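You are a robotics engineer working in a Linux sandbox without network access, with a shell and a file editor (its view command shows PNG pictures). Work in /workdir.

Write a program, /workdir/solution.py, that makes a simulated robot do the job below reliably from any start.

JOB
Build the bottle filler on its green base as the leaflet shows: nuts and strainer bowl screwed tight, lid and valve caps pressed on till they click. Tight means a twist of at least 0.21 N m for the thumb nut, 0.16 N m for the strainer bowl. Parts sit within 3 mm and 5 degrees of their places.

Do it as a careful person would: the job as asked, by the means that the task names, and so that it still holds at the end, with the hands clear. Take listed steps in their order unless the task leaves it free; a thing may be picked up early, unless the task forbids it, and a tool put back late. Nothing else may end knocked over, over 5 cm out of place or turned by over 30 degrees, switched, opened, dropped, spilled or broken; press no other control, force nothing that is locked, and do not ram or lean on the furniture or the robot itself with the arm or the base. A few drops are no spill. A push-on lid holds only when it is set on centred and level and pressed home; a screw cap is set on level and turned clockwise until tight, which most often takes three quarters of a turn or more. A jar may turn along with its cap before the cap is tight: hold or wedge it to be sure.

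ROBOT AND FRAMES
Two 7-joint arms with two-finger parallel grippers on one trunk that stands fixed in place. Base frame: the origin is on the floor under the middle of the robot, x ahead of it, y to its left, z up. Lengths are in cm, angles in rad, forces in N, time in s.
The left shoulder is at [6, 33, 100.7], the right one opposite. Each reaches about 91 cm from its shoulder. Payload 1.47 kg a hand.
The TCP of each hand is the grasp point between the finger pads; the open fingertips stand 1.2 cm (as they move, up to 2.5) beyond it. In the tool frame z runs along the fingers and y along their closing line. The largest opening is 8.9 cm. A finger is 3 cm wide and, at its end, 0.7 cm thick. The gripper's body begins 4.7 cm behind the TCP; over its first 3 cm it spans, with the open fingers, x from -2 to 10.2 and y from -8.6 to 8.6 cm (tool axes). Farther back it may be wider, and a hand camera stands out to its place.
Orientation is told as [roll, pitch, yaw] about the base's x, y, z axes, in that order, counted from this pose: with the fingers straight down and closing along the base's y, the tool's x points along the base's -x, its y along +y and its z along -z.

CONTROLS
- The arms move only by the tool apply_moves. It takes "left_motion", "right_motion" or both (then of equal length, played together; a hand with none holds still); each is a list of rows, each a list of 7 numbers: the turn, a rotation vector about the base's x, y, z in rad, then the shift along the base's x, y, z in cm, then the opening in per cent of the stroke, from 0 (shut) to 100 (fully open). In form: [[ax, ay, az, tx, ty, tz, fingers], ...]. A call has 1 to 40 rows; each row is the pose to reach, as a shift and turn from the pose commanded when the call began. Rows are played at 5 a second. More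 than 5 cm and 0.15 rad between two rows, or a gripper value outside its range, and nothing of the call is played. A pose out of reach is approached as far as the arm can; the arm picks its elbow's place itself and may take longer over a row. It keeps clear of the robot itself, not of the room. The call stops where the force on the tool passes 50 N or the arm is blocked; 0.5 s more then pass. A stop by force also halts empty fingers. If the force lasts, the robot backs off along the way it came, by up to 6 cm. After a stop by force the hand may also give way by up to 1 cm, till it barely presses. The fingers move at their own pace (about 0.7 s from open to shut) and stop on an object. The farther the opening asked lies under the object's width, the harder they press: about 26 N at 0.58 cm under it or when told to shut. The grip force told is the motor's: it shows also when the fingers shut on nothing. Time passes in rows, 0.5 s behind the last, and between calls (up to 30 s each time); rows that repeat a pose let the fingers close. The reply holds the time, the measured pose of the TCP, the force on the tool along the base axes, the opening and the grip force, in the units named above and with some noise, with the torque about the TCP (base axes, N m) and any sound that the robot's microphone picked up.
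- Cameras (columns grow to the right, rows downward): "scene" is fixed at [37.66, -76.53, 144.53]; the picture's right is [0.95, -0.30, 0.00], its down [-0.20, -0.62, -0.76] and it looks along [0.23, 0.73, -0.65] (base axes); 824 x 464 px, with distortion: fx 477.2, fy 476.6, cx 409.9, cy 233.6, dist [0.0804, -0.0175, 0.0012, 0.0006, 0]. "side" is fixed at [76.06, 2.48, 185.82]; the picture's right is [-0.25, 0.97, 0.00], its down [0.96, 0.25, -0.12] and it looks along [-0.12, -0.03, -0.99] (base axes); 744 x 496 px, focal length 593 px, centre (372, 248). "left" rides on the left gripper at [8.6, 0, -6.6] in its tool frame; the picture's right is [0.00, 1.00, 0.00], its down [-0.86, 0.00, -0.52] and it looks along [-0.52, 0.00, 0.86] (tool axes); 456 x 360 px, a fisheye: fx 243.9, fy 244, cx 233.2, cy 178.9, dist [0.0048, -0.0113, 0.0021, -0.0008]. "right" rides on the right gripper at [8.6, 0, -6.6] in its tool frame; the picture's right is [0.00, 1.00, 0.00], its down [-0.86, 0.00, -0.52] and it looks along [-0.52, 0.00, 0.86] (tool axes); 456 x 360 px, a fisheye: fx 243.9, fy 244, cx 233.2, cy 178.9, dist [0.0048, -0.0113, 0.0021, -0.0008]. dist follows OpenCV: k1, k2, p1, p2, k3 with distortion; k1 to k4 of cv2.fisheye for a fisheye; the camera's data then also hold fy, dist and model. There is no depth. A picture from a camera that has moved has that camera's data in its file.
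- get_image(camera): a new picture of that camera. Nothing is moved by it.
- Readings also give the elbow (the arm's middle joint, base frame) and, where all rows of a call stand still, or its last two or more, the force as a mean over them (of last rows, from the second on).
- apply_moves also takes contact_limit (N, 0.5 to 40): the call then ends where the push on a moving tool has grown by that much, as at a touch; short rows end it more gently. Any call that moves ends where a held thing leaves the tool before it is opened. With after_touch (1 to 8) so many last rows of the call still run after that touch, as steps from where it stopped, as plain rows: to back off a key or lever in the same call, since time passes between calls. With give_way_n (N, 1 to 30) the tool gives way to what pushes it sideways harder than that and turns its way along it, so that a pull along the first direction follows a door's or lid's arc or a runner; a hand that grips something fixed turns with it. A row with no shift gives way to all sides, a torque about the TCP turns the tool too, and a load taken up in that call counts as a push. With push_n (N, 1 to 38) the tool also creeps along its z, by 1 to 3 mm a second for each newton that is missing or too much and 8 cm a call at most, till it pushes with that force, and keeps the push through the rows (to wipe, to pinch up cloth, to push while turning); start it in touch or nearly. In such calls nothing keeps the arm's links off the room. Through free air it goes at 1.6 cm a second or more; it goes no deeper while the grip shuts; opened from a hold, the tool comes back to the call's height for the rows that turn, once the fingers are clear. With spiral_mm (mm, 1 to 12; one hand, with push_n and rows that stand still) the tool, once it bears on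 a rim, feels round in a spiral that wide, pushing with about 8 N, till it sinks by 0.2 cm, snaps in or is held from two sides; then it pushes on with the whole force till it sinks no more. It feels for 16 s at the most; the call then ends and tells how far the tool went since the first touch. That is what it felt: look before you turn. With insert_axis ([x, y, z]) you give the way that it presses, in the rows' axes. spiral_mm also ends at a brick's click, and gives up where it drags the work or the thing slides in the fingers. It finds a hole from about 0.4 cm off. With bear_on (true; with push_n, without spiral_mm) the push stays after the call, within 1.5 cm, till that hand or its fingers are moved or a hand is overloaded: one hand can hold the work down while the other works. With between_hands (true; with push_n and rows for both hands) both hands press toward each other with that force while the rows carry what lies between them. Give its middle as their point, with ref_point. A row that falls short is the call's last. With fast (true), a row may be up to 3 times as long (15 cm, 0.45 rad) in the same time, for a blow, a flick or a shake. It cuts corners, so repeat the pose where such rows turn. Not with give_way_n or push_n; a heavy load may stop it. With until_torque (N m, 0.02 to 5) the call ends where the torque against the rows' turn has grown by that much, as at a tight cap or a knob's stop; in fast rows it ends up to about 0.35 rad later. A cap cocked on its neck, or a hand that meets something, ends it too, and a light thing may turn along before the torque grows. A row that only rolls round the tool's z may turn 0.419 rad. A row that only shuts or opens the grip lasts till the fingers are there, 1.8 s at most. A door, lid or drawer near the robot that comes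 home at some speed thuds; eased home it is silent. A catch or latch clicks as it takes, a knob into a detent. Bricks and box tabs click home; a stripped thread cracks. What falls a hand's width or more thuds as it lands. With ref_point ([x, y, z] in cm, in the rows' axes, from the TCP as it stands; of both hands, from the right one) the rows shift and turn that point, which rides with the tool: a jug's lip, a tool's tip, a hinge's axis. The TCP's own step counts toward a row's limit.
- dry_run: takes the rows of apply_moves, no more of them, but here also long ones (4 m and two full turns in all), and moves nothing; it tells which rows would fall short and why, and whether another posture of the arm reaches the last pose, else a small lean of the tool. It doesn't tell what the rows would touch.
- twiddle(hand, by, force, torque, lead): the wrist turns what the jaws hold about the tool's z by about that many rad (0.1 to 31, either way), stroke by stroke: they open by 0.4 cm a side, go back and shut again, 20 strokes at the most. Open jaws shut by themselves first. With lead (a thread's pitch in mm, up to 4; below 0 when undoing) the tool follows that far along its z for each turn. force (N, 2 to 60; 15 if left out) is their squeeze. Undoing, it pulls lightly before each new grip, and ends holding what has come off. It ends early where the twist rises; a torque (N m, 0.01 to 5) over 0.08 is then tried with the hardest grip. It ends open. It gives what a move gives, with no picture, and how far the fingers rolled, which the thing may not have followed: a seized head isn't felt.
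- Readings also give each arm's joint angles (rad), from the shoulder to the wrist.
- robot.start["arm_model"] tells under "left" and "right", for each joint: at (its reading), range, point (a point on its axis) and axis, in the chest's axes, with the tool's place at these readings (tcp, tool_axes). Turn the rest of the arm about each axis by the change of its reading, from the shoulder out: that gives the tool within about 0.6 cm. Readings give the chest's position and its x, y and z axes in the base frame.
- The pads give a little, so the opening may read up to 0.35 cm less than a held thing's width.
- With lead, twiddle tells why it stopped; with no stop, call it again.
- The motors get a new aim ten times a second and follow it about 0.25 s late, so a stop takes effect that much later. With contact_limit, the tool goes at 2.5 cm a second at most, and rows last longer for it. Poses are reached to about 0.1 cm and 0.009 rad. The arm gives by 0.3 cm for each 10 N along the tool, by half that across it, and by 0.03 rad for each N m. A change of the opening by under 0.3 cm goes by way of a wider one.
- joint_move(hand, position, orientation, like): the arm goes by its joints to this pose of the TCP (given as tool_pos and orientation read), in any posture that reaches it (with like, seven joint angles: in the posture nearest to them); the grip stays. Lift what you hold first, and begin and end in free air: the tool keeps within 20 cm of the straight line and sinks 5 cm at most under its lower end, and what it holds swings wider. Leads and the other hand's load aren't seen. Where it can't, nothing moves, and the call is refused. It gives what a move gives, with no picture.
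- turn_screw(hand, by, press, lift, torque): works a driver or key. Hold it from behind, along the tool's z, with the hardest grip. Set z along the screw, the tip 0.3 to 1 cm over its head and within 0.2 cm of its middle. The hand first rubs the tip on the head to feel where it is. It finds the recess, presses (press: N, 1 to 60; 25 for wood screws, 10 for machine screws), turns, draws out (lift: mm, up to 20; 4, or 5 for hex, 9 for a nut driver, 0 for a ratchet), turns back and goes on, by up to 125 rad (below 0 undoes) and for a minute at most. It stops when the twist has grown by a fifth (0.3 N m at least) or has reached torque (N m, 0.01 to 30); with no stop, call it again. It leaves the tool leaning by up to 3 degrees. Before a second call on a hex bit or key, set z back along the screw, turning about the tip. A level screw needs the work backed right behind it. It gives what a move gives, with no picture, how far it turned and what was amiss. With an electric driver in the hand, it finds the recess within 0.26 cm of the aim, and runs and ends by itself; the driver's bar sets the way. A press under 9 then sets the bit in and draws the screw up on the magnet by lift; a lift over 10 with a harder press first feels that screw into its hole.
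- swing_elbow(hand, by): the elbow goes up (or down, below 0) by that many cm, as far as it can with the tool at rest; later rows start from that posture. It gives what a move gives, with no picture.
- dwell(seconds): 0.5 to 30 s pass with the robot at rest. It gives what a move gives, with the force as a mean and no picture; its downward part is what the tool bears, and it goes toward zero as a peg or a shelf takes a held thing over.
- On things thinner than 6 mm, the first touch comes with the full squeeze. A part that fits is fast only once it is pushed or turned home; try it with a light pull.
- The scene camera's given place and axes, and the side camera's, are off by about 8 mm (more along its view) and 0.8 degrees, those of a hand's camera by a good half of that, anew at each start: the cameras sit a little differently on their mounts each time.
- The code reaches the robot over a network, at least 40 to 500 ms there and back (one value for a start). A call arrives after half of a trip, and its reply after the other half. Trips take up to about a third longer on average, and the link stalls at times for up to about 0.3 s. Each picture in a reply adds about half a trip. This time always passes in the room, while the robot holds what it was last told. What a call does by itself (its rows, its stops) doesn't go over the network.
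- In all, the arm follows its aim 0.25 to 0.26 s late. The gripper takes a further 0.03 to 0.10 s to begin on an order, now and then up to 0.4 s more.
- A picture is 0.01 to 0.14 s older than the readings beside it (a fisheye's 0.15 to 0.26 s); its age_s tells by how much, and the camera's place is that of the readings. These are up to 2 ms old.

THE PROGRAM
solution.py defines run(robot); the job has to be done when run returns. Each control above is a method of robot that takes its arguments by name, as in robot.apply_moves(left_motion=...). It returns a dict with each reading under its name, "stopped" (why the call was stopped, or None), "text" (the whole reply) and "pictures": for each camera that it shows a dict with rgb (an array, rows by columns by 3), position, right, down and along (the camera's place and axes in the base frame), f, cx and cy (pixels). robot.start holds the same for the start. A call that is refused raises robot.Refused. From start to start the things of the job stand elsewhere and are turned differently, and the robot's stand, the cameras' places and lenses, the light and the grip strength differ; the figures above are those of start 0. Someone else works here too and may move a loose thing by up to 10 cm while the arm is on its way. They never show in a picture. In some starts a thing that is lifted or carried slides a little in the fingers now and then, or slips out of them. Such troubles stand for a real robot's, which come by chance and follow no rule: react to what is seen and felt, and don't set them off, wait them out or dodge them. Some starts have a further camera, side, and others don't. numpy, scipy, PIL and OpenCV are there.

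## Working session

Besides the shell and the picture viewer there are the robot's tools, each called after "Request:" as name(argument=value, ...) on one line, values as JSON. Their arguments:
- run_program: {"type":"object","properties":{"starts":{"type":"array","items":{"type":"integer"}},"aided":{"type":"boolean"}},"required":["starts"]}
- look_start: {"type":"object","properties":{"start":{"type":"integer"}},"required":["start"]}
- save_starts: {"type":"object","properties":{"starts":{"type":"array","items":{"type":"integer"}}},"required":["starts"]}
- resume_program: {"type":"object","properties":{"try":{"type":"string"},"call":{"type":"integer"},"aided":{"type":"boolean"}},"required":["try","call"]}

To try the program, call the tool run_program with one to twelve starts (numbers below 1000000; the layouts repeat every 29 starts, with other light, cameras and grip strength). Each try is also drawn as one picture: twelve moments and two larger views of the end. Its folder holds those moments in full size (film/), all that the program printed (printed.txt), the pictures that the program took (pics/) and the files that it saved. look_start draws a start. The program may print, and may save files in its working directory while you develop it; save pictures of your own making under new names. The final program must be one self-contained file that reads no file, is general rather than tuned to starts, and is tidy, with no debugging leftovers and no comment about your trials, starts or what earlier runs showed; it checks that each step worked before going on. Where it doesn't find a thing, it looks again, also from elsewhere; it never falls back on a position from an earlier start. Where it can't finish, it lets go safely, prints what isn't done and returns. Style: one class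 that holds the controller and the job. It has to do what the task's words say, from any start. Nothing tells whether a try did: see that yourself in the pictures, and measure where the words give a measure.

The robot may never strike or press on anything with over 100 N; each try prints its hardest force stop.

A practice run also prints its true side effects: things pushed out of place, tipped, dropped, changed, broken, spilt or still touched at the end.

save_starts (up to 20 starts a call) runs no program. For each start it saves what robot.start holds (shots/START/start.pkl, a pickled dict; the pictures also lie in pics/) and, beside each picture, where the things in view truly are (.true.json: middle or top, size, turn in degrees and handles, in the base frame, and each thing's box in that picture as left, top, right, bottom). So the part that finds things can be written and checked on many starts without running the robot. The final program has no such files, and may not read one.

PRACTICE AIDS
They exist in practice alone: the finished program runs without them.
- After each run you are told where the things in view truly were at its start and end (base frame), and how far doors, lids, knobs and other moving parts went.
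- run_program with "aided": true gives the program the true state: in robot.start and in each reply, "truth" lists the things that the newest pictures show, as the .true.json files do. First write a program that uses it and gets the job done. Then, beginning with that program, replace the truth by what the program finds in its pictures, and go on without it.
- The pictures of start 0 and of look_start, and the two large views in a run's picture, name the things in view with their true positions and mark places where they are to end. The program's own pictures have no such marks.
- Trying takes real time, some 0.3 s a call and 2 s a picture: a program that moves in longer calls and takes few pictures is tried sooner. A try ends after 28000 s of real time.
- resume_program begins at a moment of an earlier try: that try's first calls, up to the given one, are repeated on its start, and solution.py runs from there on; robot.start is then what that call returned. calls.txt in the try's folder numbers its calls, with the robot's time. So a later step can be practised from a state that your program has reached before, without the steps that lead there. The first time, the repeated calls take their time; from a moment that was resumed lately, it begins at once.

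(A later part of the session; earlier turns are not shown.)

View /workdir/v/side0.png

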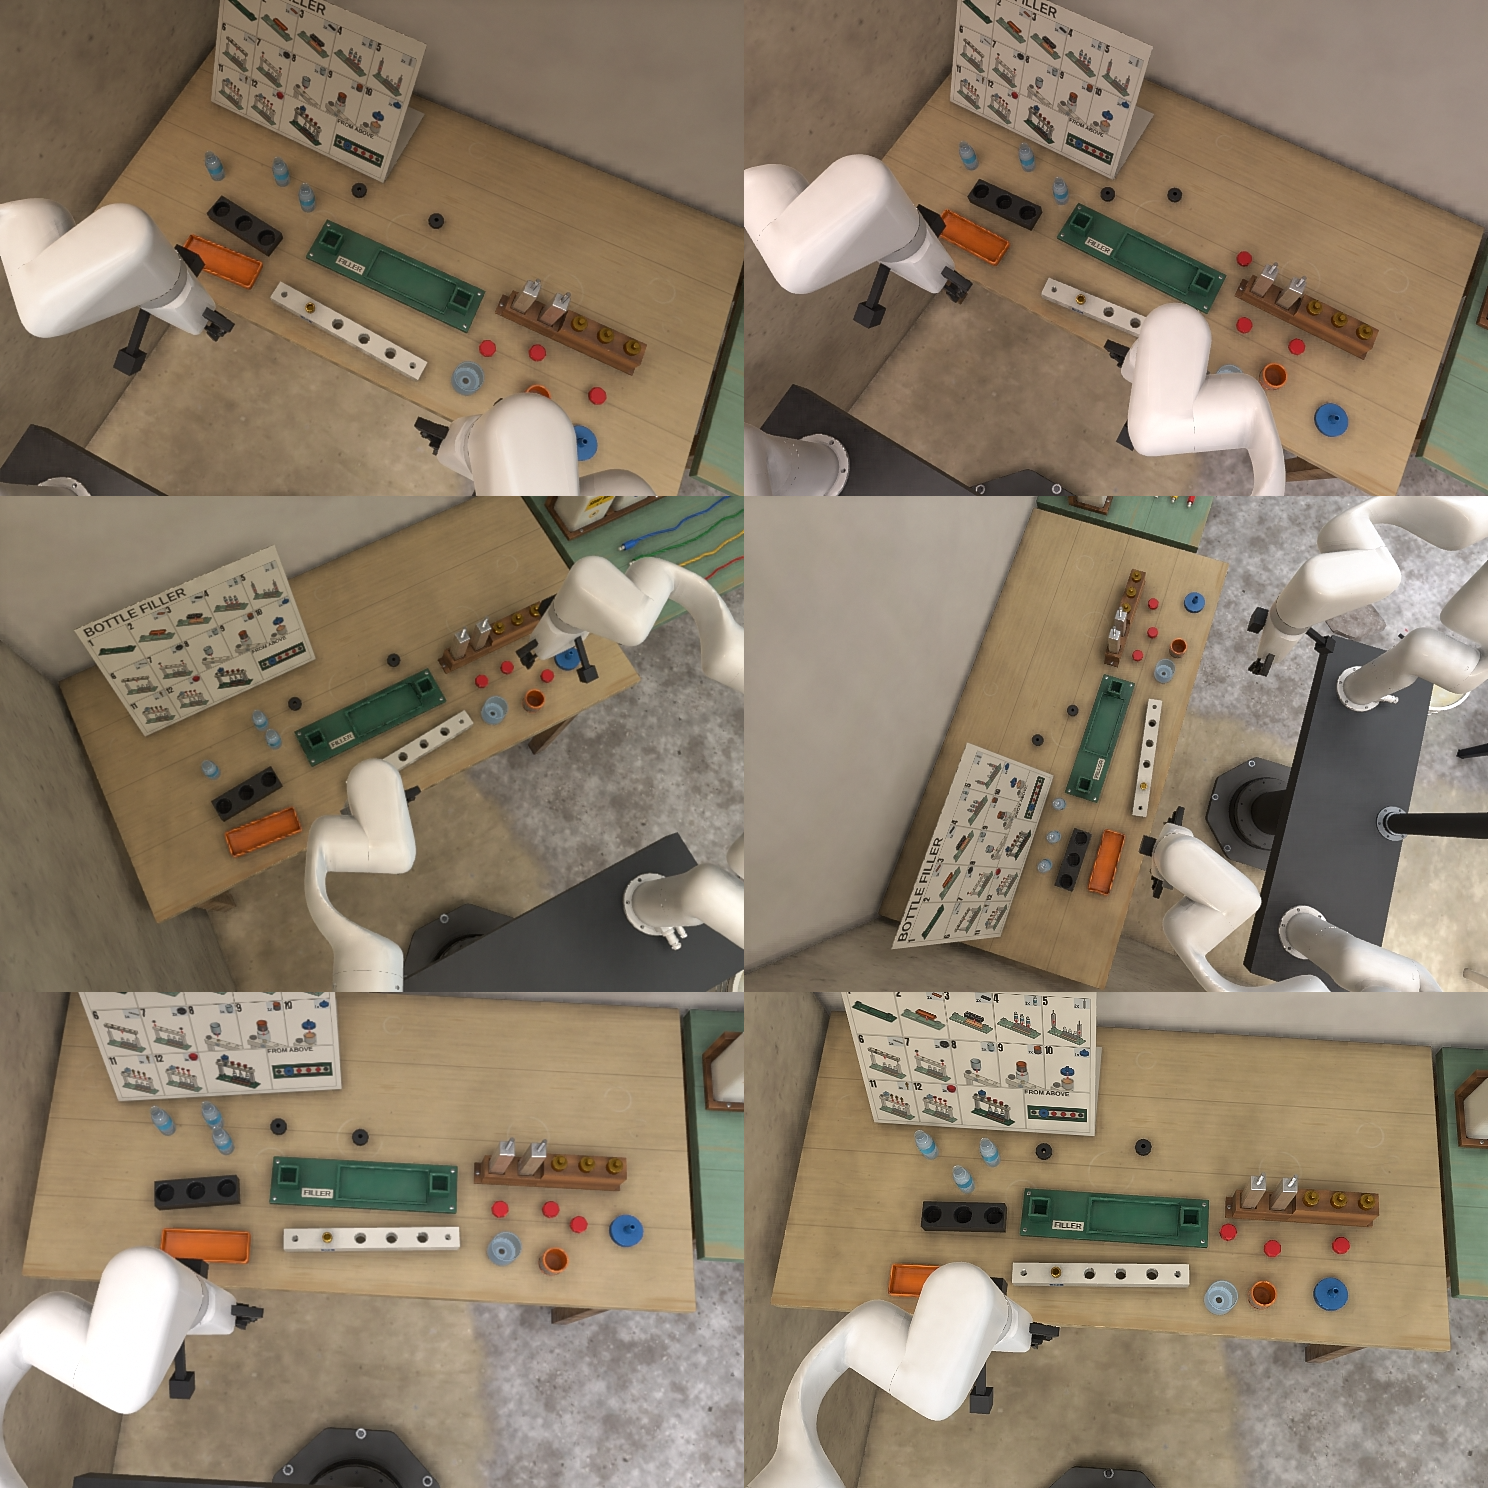

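```bash
cd /workdir; cat > geo.py <<'E'
import numpy as np, cv2, pickle, json
def rays(cam, uv):
    uv=np.asarray(uv,float).reshape(-1,1,2)
    K=np.array([[cam['f'],0,cam['cx']],[0,cam.get('fy',cam['f']),cam['cy']],[0,0,1]])
    if cam.get('model')=='fisheye':
        n=cv2.fisheye.undistortPoints(uv,K,np.array(cam['dist'],float))
    else:
        n=cv2.undistortPoints(uv,K,np.array(cam.get('dist',[0,0,0,0,0]),float))
    n=n.reshape(-1,2)
    d=n[:,:1]*np.array(cam['right'])+n[:,1:]*np.array(cam['down'])+np.array(cam['along'])
    return d/np.linalg.norm(d,axis=1,keepdims=True)
def proj(cam,P):
    P=np.asarray(P,float); sh=P.shape[:-1]
    Q=(P.reshape(-1,3)-np.array(cam['position']))@np.array([cam['right'],cam['down'],cam['along']]).T
    if cam.get('model')=='fisheye':
        r=np.hypot(Q[:,0],Q[:,1])+1e-9; th=np.arctan2(r,Q[:,2]); k=cam['dist']
        td=th*(1+k[0]*th**2+k[1]*th**4+k[2]*th**6+k[3]*th**8)
        x,y=Q[:,0]/r*td,Q[:,1]/r*td
    else:
        k=cam.get('dist',[0,0,0,0,0]); a,b=Q[:,0]/Q[:,2],Q[:,1]/Q[:,2]; r2=a*a+b*b
        g=1+k[0]*r2+k[1]*r2**2+k[4]*r2**3
        x=a*g+2*k[2]*a*b+k[3]*(r2+2*a*a); y=b*g+k[2]*(r2+2*b*b)+2*k[3]*a*b
    return np.stack([cam['f']*x+cam['cx'],cam.get('fy',cam['f'])*y+cam['cy']],-1).reshape(*sh,2)
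def tri(obs):
    A=np.zeros((3,3));b=np.zeros(3)
    for cam,uv in obs:
        d=rays(cam,uv)[0];M=np.eye(3)-np.outer(d,d);A+=M;b+=M@np.array(cam['position'])
    return np.linalg.solve(A,b)
def onz(cam,uv,z):
    d=rays(cam,uv);p=np.array(cam['position']);return p+d*((z-p[2])/d[:,2:])
def start(s): return pickle.load(open(f'/workdir/shots/{s}/start.pkl','rb'))
def load(path):
    c=json.load(open(path.replace('.png','.json')));c['rgb']=cv2.imread(path)[:,:,::-1].copy();return c
def ortho(cam,x0,x1,y0,y1,z,res):
    X,Y=np.meshgrid(np.arange(x1,x0,-res),np.arange(y1,y0,-res),indexing='ij')
    uv=proj(cam,np.stack([X,Y,np.full_like(X,z)],-1)).astype(np.float32)
    return cv2.remap(cam['rgb'],uv[...,0],uv[...,1],cv2.INTER_CUBIC)
E
python3 - <<'E'
from geo import *
c4=start(4)['pictures']['side'];c2=start(2)['pictures']['side'];c5=start(5)['pictures']['side'];c0=start(0)['pictures']['scene']
print(tri([(c4,(75,131)),(c5,(148,451)),(c0,(487,38))]))
print(tri([(c4,(273,49)),(c5,(223,247)),(c0,(586,97)),(c2,(425,42))]))
print(tri([(c4,(145,240)),(c5,(253,440)),(c2,(211,102))]))
print(tri([(c4,(314,164)),(c5,(309,278)),(c2,(385,181))]))
E
```

```text
[99.30367005 51.99297652 99.90003814]
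[101.57704012  10.69309367  98.86075768]
[78.67299135 47.09851969 92.86263118]
[78.8748131  11.33527093 91.07330346]
```

```bash
cd /workdir; python3 - <<'E'
from geo import *
s0=start(0)['pictures'];s1=start(1)['pictures']
print(tri([(s0['scene'],(515,210)),(s0['side'],(599,424))]))
print(tri([(s0['scene'],(515,210)),(s0['side'],(371,391))]))
print(tri([(s0['scene'],(432,140)),(s0['side'],(599,424))]))
print(tri([(s1['scene'],(565,247)),(s1['side'],(359,126))]))
for s in range(0,29):
    c=start(s)['pictures']['side']; print(s,c['position'],c['along'])
ims=[cv2.resize(ortho(start(s)['pictures']['side'],48,105,-55,60,74,0.2),None,fx=1,fy=1) for s in range(12)]
cv2.imwrite('v/o.png',np.vstack([np.hstack(ims[i*3:i*3+3]) for i in range(4)])[:,:,::-1])
E
```

```text
[97.53484757 44.72463008 50.86979765]
[89.76693392  5.21691304 72.92880252]
[84.66869198 49.23981942 69.737307  ]
[84.8973687   5.02875816 76.36282305]
0 [ 76.06   2.48 185.82] [-0.1151 -0.0296 -0.9929]
1 [ 35.07   7.9  191.32] [ 0.223  -0.0238 -0.9745]
2 [ 30.37 -12.49 187.03] [ 0.3484  0.1728 -0.9213]
3 [ 27.87 -15.03 186.5 ] [ 0.3394  0.1853 -0.9222]
4 [ 26.69  24.28 220.27] [ 0.2465 -0.1237 -0.9612]
5 [ 59.91  20.14 189.05] [ 0.0526 -0.1658 -0.9848]
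6 [ 33.07  -0.94 191.55] [ 0.2255  0.0116 -0.9742]
7 [ 31.85  -1.51 192.96] [ 0.2709  0.0185 -0.9624]
8 [ 37.48  14.29 191.46] [ 0.2169 -0.0341 -0.9756]
9 [ 24.35  -4.15 197.77] [ 0.3507  0.0445 -0.9354]
10 [ 69.25  -0.46 193.02] [-0.0625  0.0592 -0.9963]
11 [ 71.76   6.45 195.8 ] [-0.1658 -0.0649 -0.984 ]
12 [ 64.12 -21.74 196.78] [ 0.0126  0.2073 -0.9782]
13 [ 67.02 -30.97 185.04] [ 0.0182  0.2726 -0.9619]
14 [ 39.38  20.29 186.28] [ 0.2846 -0.1343 -0.9492]
15 [ 18.55 -14.26 188.01] [ 0.4269  0.1182 -0.8966]
16 [ 33.53  10.95 195.6 ] [ 0.219  -0.0149 -0.9756]
17 [ 22.86  30.12 224.42] [ 0.3077 -0.1726 -0.9357]
18 [ 31.49  -5.81 186.29] [ 0.3671  0.0441 -0.9291]
19 [ 35.99  20.22 189.86] [ 0.2265 -0.2072 -0.9517]
20 [ 32.5   -7.54 192.79] [ 0.3283  0.0505 -0.9432]
21 [  -5.99 -139.75  192.56] [ 0.3877  0.7164 -0.5801]
22 [ 31.69   8.8  194.77] [ 0.3198 -0.0373 -0.9467]
23 [ 48.19 -13.65 199.65] [ 0.1809  0.1323 -0.9746]
24 [ 39.75  19.51 190.02] [ 0.2585 -0.1809 -0.9489]
25 [ 43.45  17.71 183.67] [ 0.2394 -0.1772 -0.9546]
26 [ 30.09  17.83 188.5 ] [ 0.289  -0.1074 -0.9513]
27 [ 39.82  11.26 185.27] [ 0.267  -0.1098 -0.9574]
28 [ 36.34  -0.39 194.49] [ 0.2235  0.0032 -0.9747]
```

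View /workdir/v/o.png

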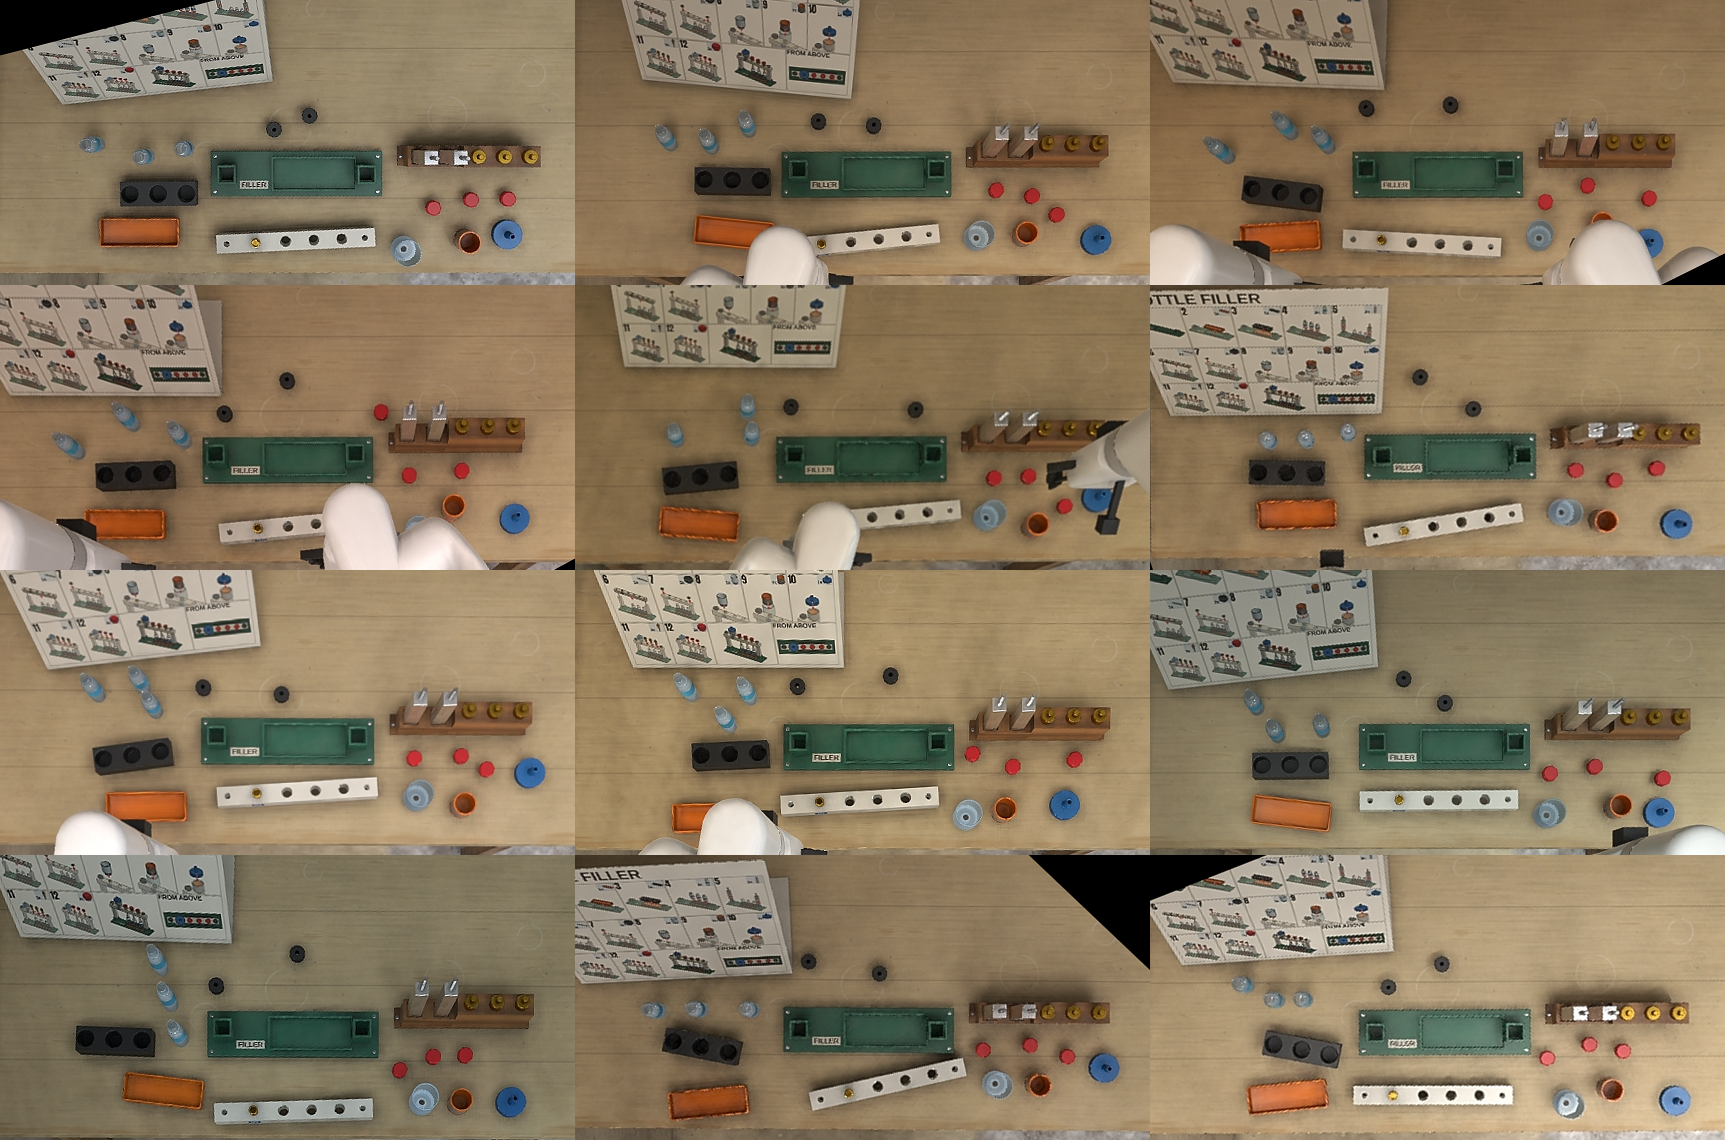

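```bash
cd /workdir; cat > lib0.py <<'E'
import numpy as np, cv2, pickle
from scipy.spatial.transform import Rotation as Rot
R0=np.diag([-1.,1,-1])
def ori(yaw=0,pitch=0,roll=0):
    return Rot.from_euler('xyz',[roll,pitch,yaw],degrees=True).as_matrix()@R0
class B:
    def __init__(s,robot):
        s.r=robot; s.last=robot.start; s.cmd={}; s.g={}
        for h in('left','right'):
            s.cmd[h]=s.pose(h); s.g[h]=100
    def pose(s,h):
        return np.array(s.last[h+'_tool_pos'],float),Rot.from_euler('xyz',s.last[h+'_orientation']).as_matrix()@R0
    def go(s,h,p=None,R=None,g=None,step=4.5,rstep=0.14,hold=0,**kw):
        p0,Q=s.cmd[h]; p=p0 if p is None else np.array(p,float); R=Q if R is None else R
        if g is not None: s.g[h]=g
        rv=Rot.from_matrix(R@Q.T).as_rotvec(); d=p-p0
        n=int(max(1,np.ceil(np.linalg.norm(d)/step),np.ceil(np.linalg.norm(rv)/rstep)))
        rows=[[*(rv*k/n),*(d*k/n),s.g[h]] for k in range(1,n+1)]
        rows+=[rows[-1]]*hold
        s.last=s.r.apply_moves(**{h+'_motion':[[float(x) for x in r] for r in rows]},**kw)
        s.cmd[h]=(p,R)
        if s.last['stopped']:
            print('STOP',s.last['stopped']); s.cmd[h]=s.pose(h)
        return s.last
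    def show(s,h,tag=''):
        L=s.last;print(tag,L['time_s'],L[h+'_tool_pos'],L[h+'_orientation'],'F',L[h+'_wrist_force'],'T',L[h+'_torque'],'w',L[h+'_grip_width'],L[h+'_finger_force'],'q',L[h+'_joint angles'])
    def look(s,h,target,dist,yaw=0,pitch=0):
        R=ori(yaw,pitch); al=R@np.array([-.5175,0,.8557])
        c=np.array(target)-al*dist
        s.go(h,c-R@np.array([8.6,0,-6.6]),R,hold=1); s.show(h,'look')
        return s.r.get_image(camera=h)
E
cat > e1.py <<'E'
def run(robot):
    b=B(robot)
    r=b.go('left',[55,28,104]); print(r['text']); print(list(r),list(r['pictures']))
    r=b.look('left',[95,29,87],28,0,-30); print(r['text']); print(list(r),list(r['pictures']))
    for z,x in((92,97.5),(86,94.5),(80,91.5)):
        for y in (42,33,24,15):
            b.look('left',[x,y,z],17,0,-25 if z>81 else -15)
    b.go('left',[70,25,105],ori())
E
cat lib0.py e1.py > solution.py
```

```text
(no output)
```

Request:
run_program(starts=[4], aided=true)

```text
start 4: the program ran to its end; ended at 32 s after 28 calls; force stops 0; side effects: none; picture: runs/004_start4/film.png
truly, at the start (base frame, cm): drip pan middle [56.6, 33.3, 74.9], turned -95.0 degrees; bottle nest middle [65.6, 33.0, 75.4], turned -85.0 degrees; sample bottle middle [73.4, 37.7, 78.1], turned -123.0 degrees; sample bottle middle [78.8, 23.7, 78.1], turned -103.0 degrees; sample bottle middle [73.6, 22.9, 78.1], turned -96.0 degrees; filler column middle [73.0, -22.5, 83.1], turned -90.0 degrees; filler column middle [73.0, -27.7, 83.1], turned -90.0 degrees; manifold middle [57.7, -2.7, 75.9], turned -85.0 degrees; filling spout middle [73.0, -32.7, 79.3], turned -90.0 degrees; filling spout middle [73.0, -37.5, 79.3], turned -90.0 degrees; filling spout middle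 [73.0, -42.3, 79.3], turned -90.0 degrees; strainer middle [55.8, -33.0, 75.9], turned -91.0 degrees; thumb nut middle [79.7, 15.0, 74.8], turned -89.0 degrees; thumb nut middle [79.1, -9.7, 74.8], turned -122.0 degrees; valve cap middle [65.4, -25.2, 75.0], turned -100.0 degrees; valve cap middle [65.8, -32.1, 75.0], turned -73.0 degrees
truly, at the end (base frame, cm): drip pan middle [56.6, 33.3, 74.9], turned -95.0 degrees; bottle nest middle [65.6, 33.0, 75.4], turned -85.0 degrees; sample bottle middle [73.4, 37.7, 78.1], turned -123.0 degrees; sample bottle middle [78.8, 23.7, 78.1], turned -103.0 degrees; sample bottle middle [73.6, 22.9, 78.1], turned -96.0 degrees; filler column middle [73.0, -22.5, 83.1], turned -90.0 degrees; filler column middle [73.0, -27.7, 83.1], turned -90.0 degrees; manifold middle [57.7, -2.7, 75.9], turned -85.0 degrees; filling spout middle [73.0, -32.7, 79.3], turned -90.0 degrees; filling spout middle [73.0, -37.5, 79.3], turned -90.0 degrees; filling spout middle [73.0, -42.3, 79.3], turned -90.0 degrees; strainer middle [55.8, -33.0, 75.9], turned -91.0 degrees; thumb nut middle [79.7, 15.0, 74.8], turned -89.0 degrees; thumb nut middle [79.1, -9.7, 74.8], turned -122.0 degrees; valve cap middle [65.4, -25.2, 75.0], turned -100.0 degrees; valve cap middle [65.8, -32.1, 75.0], turned -73.0 degrees
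e', 'left_torque', 'left_grip_width', 'left_finger_force', 'left_joint angles', 'left_elbow', 'right_tool_pos', 'right_orientation', 'right_wrist_force', 'right_torque', 'right_grip_width', 'right_finger_force', 'right_joint angles', 'right_elbow', "left joints allow a turn about the tool's z of", 'chest position', 'chest axes', 'truth', 'pictures'] []
look 3.7 [81.13, 29.03, 98.92] [0.0, -0.518, 0.0] F [0.4, 0.2, -0.5] T [-0.03, -0.05, -0.03] w 8.89 0.0 q [0.068, 0.635, -0.014, 1.288, -0.035, 0.702, -3.061]
taken
['stopped', 'text', 'taken', 'truth', 'pictures'] ['left']
look 6.0 [86.77, 35.07, 98.98] [-0.002, -0.484, 0.0] F [0.3, 0.4, -0.1] T [0.04, 0.0, 0.02] w 8.89 0.0 q [-0.148, 1.134, 0.531, 0.447, -0.513, 1.133, -3.061]
look 8.2 [86.69, 26.04, 98.74] [0.0, -0.487, 0.0] F [0.3, 0.5, 0.4] T [0.0, 0.01, 0.0] w 8.89 0.1 q [0.007, 1.168, 0.489, 0.38, -0.539, 1.155, -2.944]
look 9.5 [86.69, 26.03, 98.73] [-0.002, -0.487, 0.0] F [-0.3, -0.3, -0.3] T [0.01, 0.0, 0.03] w 8.89 0.2 q [0.005, 1.168, 0.489, 0.38, -0.539, 1.155, -2.944]
look 11.1 [86.54, 23.73, 98.76] [0.002, -0.494, -0.007] F [0.2, 0.1, 0.4] T [0.01, 0.03, -0.04] w 8.89 0.1 q [0.051, 1.18, 0.463, 0.353, -0.529, 1.159, -2.925]
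look 14.1 [83.44, 50.76, 93.03] [0.0, -0.488, -0.002] F [-1.1, -0.2, -0.1] T [-0.02, -0.01, 0.01] w 8.89 0.1 q [-0.703, 1.168, 1.091, 0.901, -0.998, 0.993, -3.061]
look 15.8 [83.59, 41.34, 93.1] [0.002, -0.488, -0.004] F [0.1, 0.0, 0.0] T [0.0, 0.04, -0.01] w 8.89 0.1 q [-0.639, 1.087, 1.047, 1.058, -1.021, 0.941, -2.862]
look 18.3 [83.63, 32.84, 93.43] [0.0, -0.488, -0.004] F [-0.8, -0.3, -0.3] T [0.02, -0.01, 0.02] w 8.89 0.0 q [-0.531, 1.061, 1.042, 1.089, -1.072, 0.953, -2.707]
look 20.0 [83.32, 23.81, 93.32] [0.0, -0.488, -0.004] F [0.0, -0.2, 0.8] T [-0.01, 0.01, -0.02] w 8.89 0.0 q [-0.368, 1.047, 0.991, 1.065, -1.086, 0.97, -2.576]
look 23.3 [81.86, 50.54, 87.12] [-0.003, -0.316, 0.002] F [1.4, -0.2, 0.6] T [0.02, -0.03, -0.01] w 8.89 0.0 q [-0.639, 1.464, 1.621, 0.712, -1.562, 1.37, -3.061]
look 25.0 [82.06, 41.48, 87.3] [-0.002, -0.316, -0.002] F [-0.4, -0.3, -0.4] T [0.03, 0.01, -0.03] w 8.89 0.0 q [-0.625, 1.45, 1.607, 0.902, -1.585, 1.37, -2.857]
look 27.5 [81.88, 32.62, 87.04] [-0.002, -0.316, 0.0] F [0.2, -0.3, 0.4] T [-0.02, -0.07, 0.02] w 8.89 0.0 q [-0.541, 1.443, 1.595, 0.974, -1.611, 1.375, -2.697]
look 29.3 [81.73, 23.7, 87.28] [-0.002, -0.316, 0.0] F [0.2, 0.4, 0.5] T [0.01, -0.01, -0.01] w 8.89 0.0 q [-0.382, 1.41, 1.538, 0.925, -1.587, 1.37, -2.587]
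```

```bash
cd /workdir; head -40 runs/004_start4/printed.txt | cut -c1-400; ls runs/004_start4 runs/004_start4/pics; cat runs/004_start4/calls.txt | head; python3 - <<'E'
import cv2,glob,numpy as np
fs=sorted(glob.glob('runs/004_start4/pics/*left.png'));print(fs)
ims=[cv2.imread(f) for f in fs if '000' not in f]
while len(ims)%4: ims.append(ims[0]*0)
cv2.imwrite('v/o.png',np.vstack([np.hstack(ims[i:i+4]) for i in range(0,len(ims),4)]))
E
```

```text
time_s: 1.5
left_tool_pos: [54.96, 27.74, 103.78]
left_orientation: [-0.002, 0.002, 0.0]
left_wrist_force: [-0.1, 0.3, 1.2]
left_torque: [0.01, 0.01, 0.01]
left_grip_width: 8.89
left_finger_force: 0.2
left_joint angles: [0.579, 0.052, -0.487, 1.782, 0.028, 1.314, -3.056]
left_elbow: [12.67, 31.78, 129.44]
right_tool_pos: [58.5, -31.06, 100.85]
right_orientation: [0.0, -0.002, 0.0]
right_wrist_force: [0.1, -0.3, 0.3]
right_torque: [-0.02, 0.0, 0.03]
right_grip_width: 8.86
right_finger_force: 0.0
right_joint angles: [2.04, -0.764, -1.55, 1.67, -0.766, 1.511, -2.588]
right_elbow: [19.88, -48.4, 121.87]
left joints allow a turn about the tool's z of: [0.0, -6.109]
chest position: [0.0, -0.02, 100.69]
chest axes: [[1.0, 0.0, 0.0], [0.0, 1.0, 0.0001], [0.0, -0.0001, 1.0]]
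['stopped', 'text', 'time_s', 'left_tool_pos', 'left_orientation', 'left_wrist_force', 'left_torque', 'left_grip_width', 'left_finger_force', 'left_joint angles', 'left_elbow', 'right_tool_pos', 'right_orientation', 'right_wrist_force', 'right_torque', 'right_grip_width', 'right_finger_force', 'right_joint angles', 'right_elbow', "left joints allow a turn about the tool's z of", 'chest position', 
look 3.7 [81.13, 29.03, 98.92] [0.0, -0.518, 0.0] F [0.4, 0.2, -0.5] T [-0.03, -0.05, -0.03] w 8.89 0.0 q [0.068, 0.635, -0.014, 1.288, -0.035, 0.702, -3.061]
taken
['stopped', 'text', 'taken', 'truth', 'pictures'] ['left']
look 6.0 [86.77, 35.07, 98.98] [-0.002, -0.484, 0.0] F [0.3, 0.4, -0.1] T [0.04, 0.0, 0.02] w 8.89 0.0 q [-0.148, 1.134, 0.531, 0.447, -0.513, 1.133, -3.061]
look 8.2 [86.69, 26.04, 98.74] [0.0, -0.487, 0.0] F [0.3, 0.5, 0.4] T [0.0, 0.01, 0.0] w 8.89 0.1 q [0.007, 1.168, 0.489, 0.38, -0.539, 1.155, -2.944]
look 9.5 [86.69, 26.03, 98.73] [-0.002, -0.487, 0.0] F [-0.3, -0.3, -0.3] T [0.01, 0.0, 0.03] w 8.89 0.2 q [0.005, 1.168, 0.489, 0.38, -0.539, 1.155, -2.944]
look 11.1 [86.54, 23.73, 98.76] [0.002, -0.494, -0.007] F [0.2, 0.1, 0.4] T [0.01, 0.03, -0.04] w 8.89 0.1 q [0.051, 1.18, 0.463, 0.353, -0.529, 1.159, -2.925]
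look 14.1 [83.44, 50.76, 93.03] [0.0, -0.488, -0.002] F [-1.1, -0.2, -0.1] T [-0.02, -0.01, 0.01] w 8.89 0.1 q [-0.703, 1.168, 1.091, 0.901, -0.998, 0.993, -3.061]
look 15.8 [83.59, 41.34, 93.1] [0.002, -0.488, -0.004] F [0.1, 0.0, 0.0] T [0.0, 0.04, -0.01] w 8.89 0.1 q [-0.639, 1.087, 1.047, 1.058, -1.021, 0.941, -2.862]
look 18.3 [83.63, 32.84, 93.43] [0.0, -0.488, -0.004] F [-0.8, -0.3, -0.3] T [0.02, -0.01, 0.02] w 8.89 0.0 q [-0.531, 1.061, 1.042, 1.089, -1.072, 0.953, -2.707]
look 20.0 [83.32, 23.81, 93.32] [0.0, -0.488, -0.004] F [0.0, -0.2, 0.8] T [-0.01, 0.01, -0.02] w 8.89 0.0 q [-0.368, 1.047, 0.991, 1.065, -1.086, 0.97, -2.576]
look 23.3 [81.86, 50.54, 87.12] [-0.003, -0.316, 0.002] F [1.4, -0.2, 0.6] T [0.02, -0.03, -0.01] w 8.89 0.0 q [-0.639, 1.464, 1.621, 0.712, -1.562, 1.37, -3.061]
look 25.0 [82.06, 41.48, 87.3] [-0.002, -0.316, -0.002] F [-0.4, -0.3, -0.4] T [0.03, 0.01, -0.03] w 8.89 0.0 q [-0.625, 1.45, 1.607, 0.902, -1.585, 1.37, -2.857]
look 27.5 [81.88, 32.62, 87.04] [-0.002, -0.316, 0.0] F [0.2, -0.3, 0.4] T [-0.02, -0.07, 0.02] w 8.89 0.0 q [-0.541, 1.443, 1.595, 0.974, -1.611, 1.375, -2.697]
look 29.3 [81.73, 23.7, 87.28] [-0.002, -0.316, 0.0] F [0.2, 0.4, 0.5] T [0.01, -0.01, -0.01] w 8.89 0.0 q [-0.382, 1.41, 1.538, 0.925, -1.587, 1.37, -2.587]
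runs/004_start4:
calls.txt
film
film.png
pics
printed.txt
solution.py

runs/004_start4/pics:
000_left.json
000_left.png
000_right.json
000_right.png
000_scene.json
000_scene.png
000_side.json
000_side.png
003_left.json
003_left.png
006_left.json
006_left.png
008_left.json
008_left.png
010_left.json
010_left.png
013_left.json
013_left.png
015_left.json
015_left.png
017_left.json
017_left.png
020_left.json
020_left.png
022_left.json
022_left.png
024_left.json
024_left.png
027_left.json
027_left.png
029_left.json
029_left.png
032_left.json
032_left.png
1 1.5 s apply_moves
2 3.7 s apply_moves
3 4.0 s get_image
4 6.0 s apply_moves
5 6.2 s get_image
6 8.2 s apply_moves
7 8.4 s get_image
8 9.5 s apply_moves
9 9.8 s get_image
10 11.1 s apply_moves
['runs/004_start4/pics/000_left.png', 'runs/004_start4/pics/003_left.png', 'runs/004_start4/pics/006_left.png', 'runs/004_start4/pics/008_left.png', 'runs/004_start4/pics/010_left.png', 'runs/004_start4/pics/013_left.png', 'runs/004_start4/pics/015_left.png', 'runs/004_start4/pics/017_left.png', 'runs/004_start4/pics/020_left.png', 'runs/004_start4/pics/022_left.png', 'runs/004_start4/pics/024_left.png', 'runs/004_start4/pics/027_left.png', 'runs/004_start4/pics/029_left.png', 'runs/004_start4/pics/032_left.png']
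```

View /workdir/v/o.png

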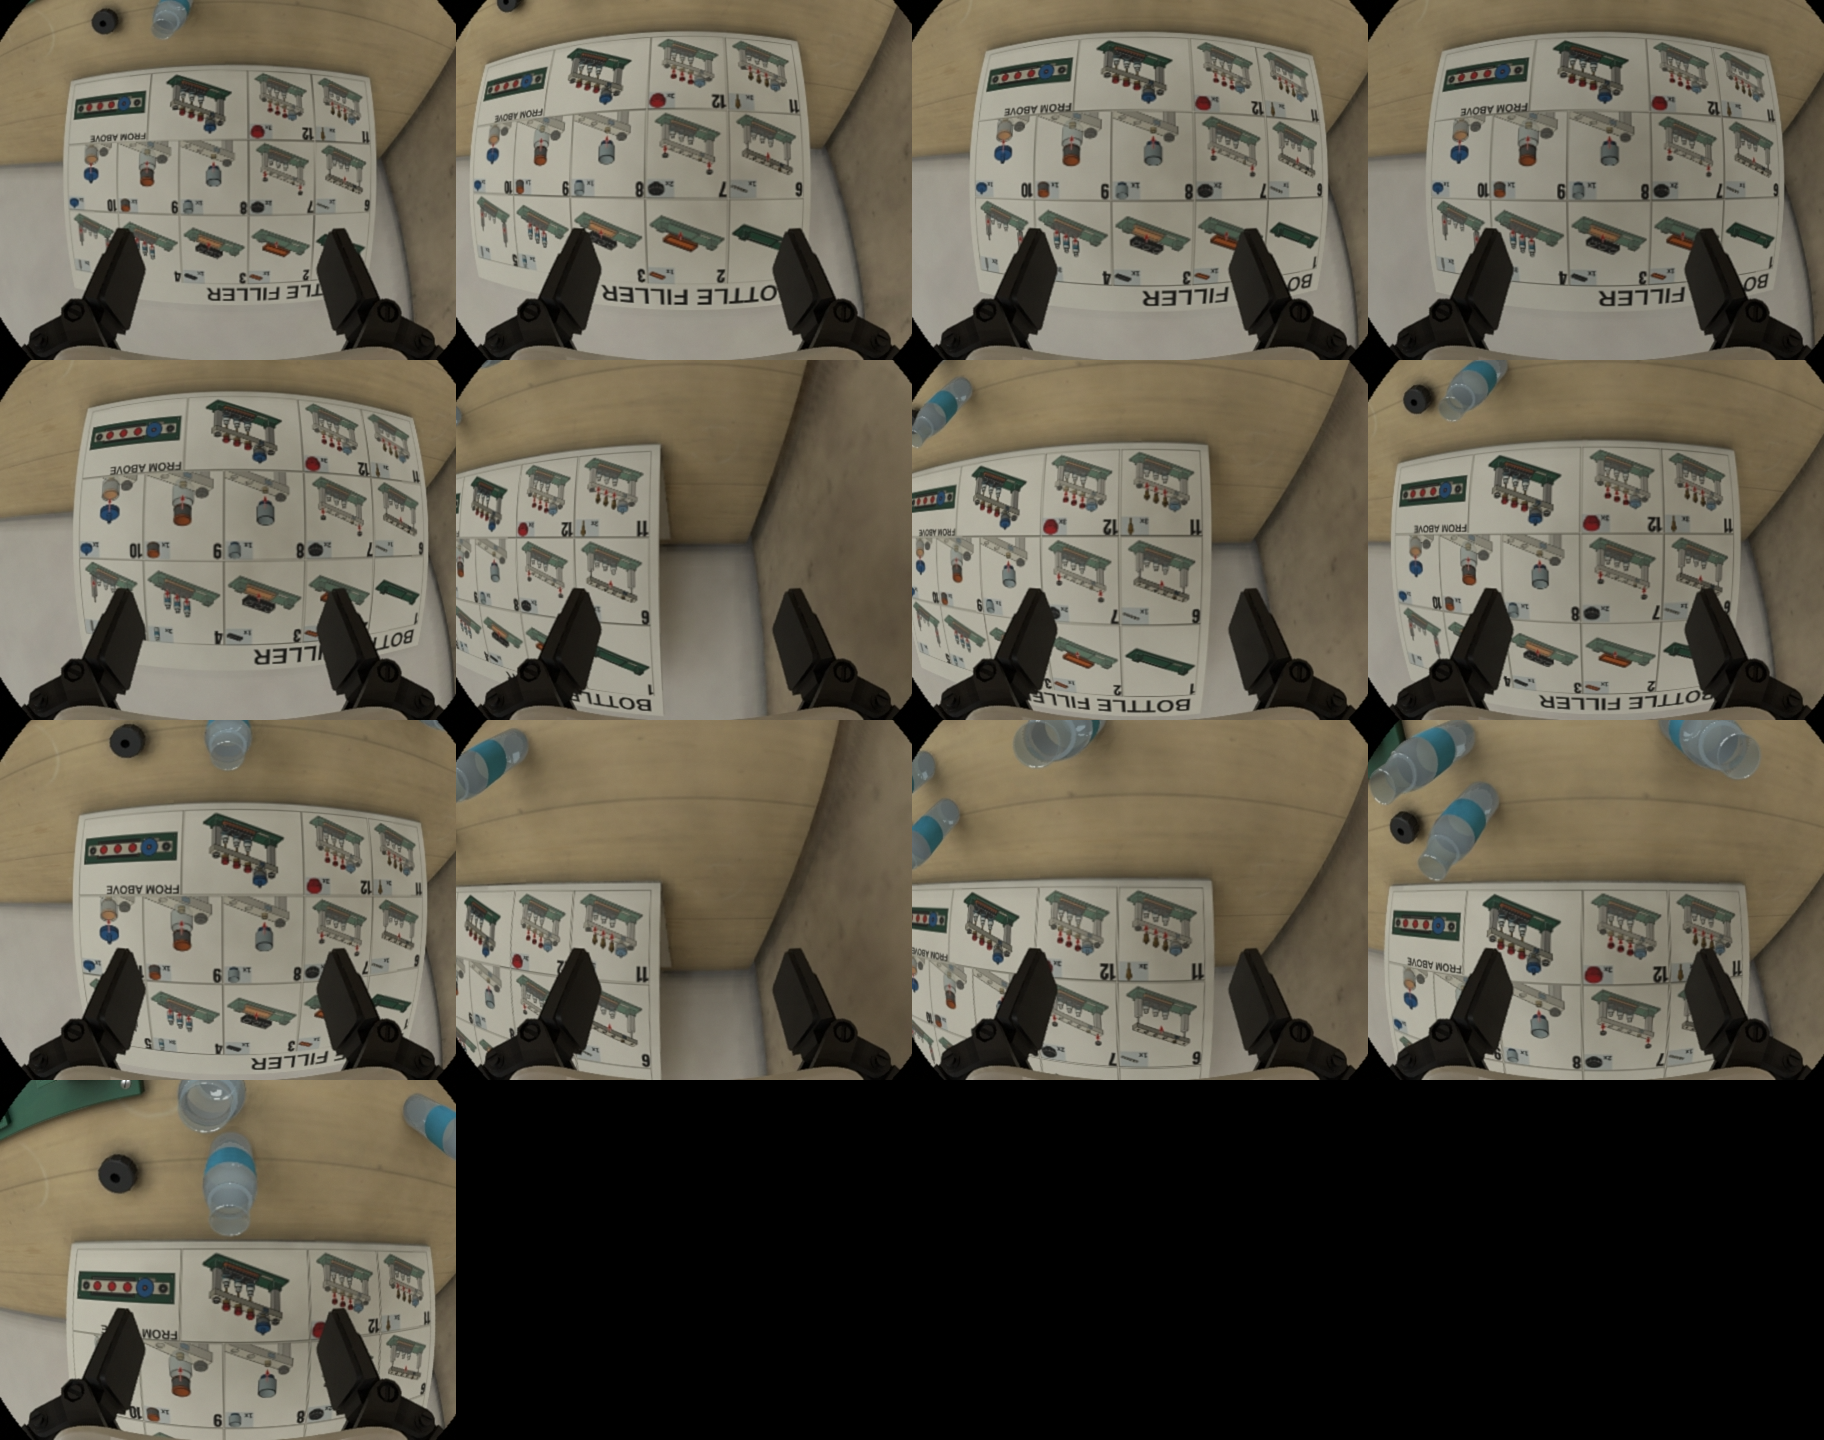

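```bash
cd /workdir; python3 - <<'E'
import cv2,glob,numpy as np
def f(n,box,s=4.5):
    im=cv2.imread(f'runs/004_start4/pics/{n:03d}_left.png')[box[1]:box[3],box[0]:box[2]][::-1,::-1]
    im=cv2.resize(im,None,fx=s,fy=s,interpolation=cv2.INTER_LANCZOS4).astype(float)
    im=im+0.8*(im-cv2.GaussianBlur(im,(0,0),4))
    return np.clip(im*1.5,0,255).astype(np.uint8)
cv2.imwrite('v/a.png',f(13,(70,20,440,320)))
cv2.imwrite('v/b.png',f(6,(10,20,370,300)))
cv2.imwrite('v/c.png',f(32,(60,150,440,340)))
E
```

```text
(no output)
```

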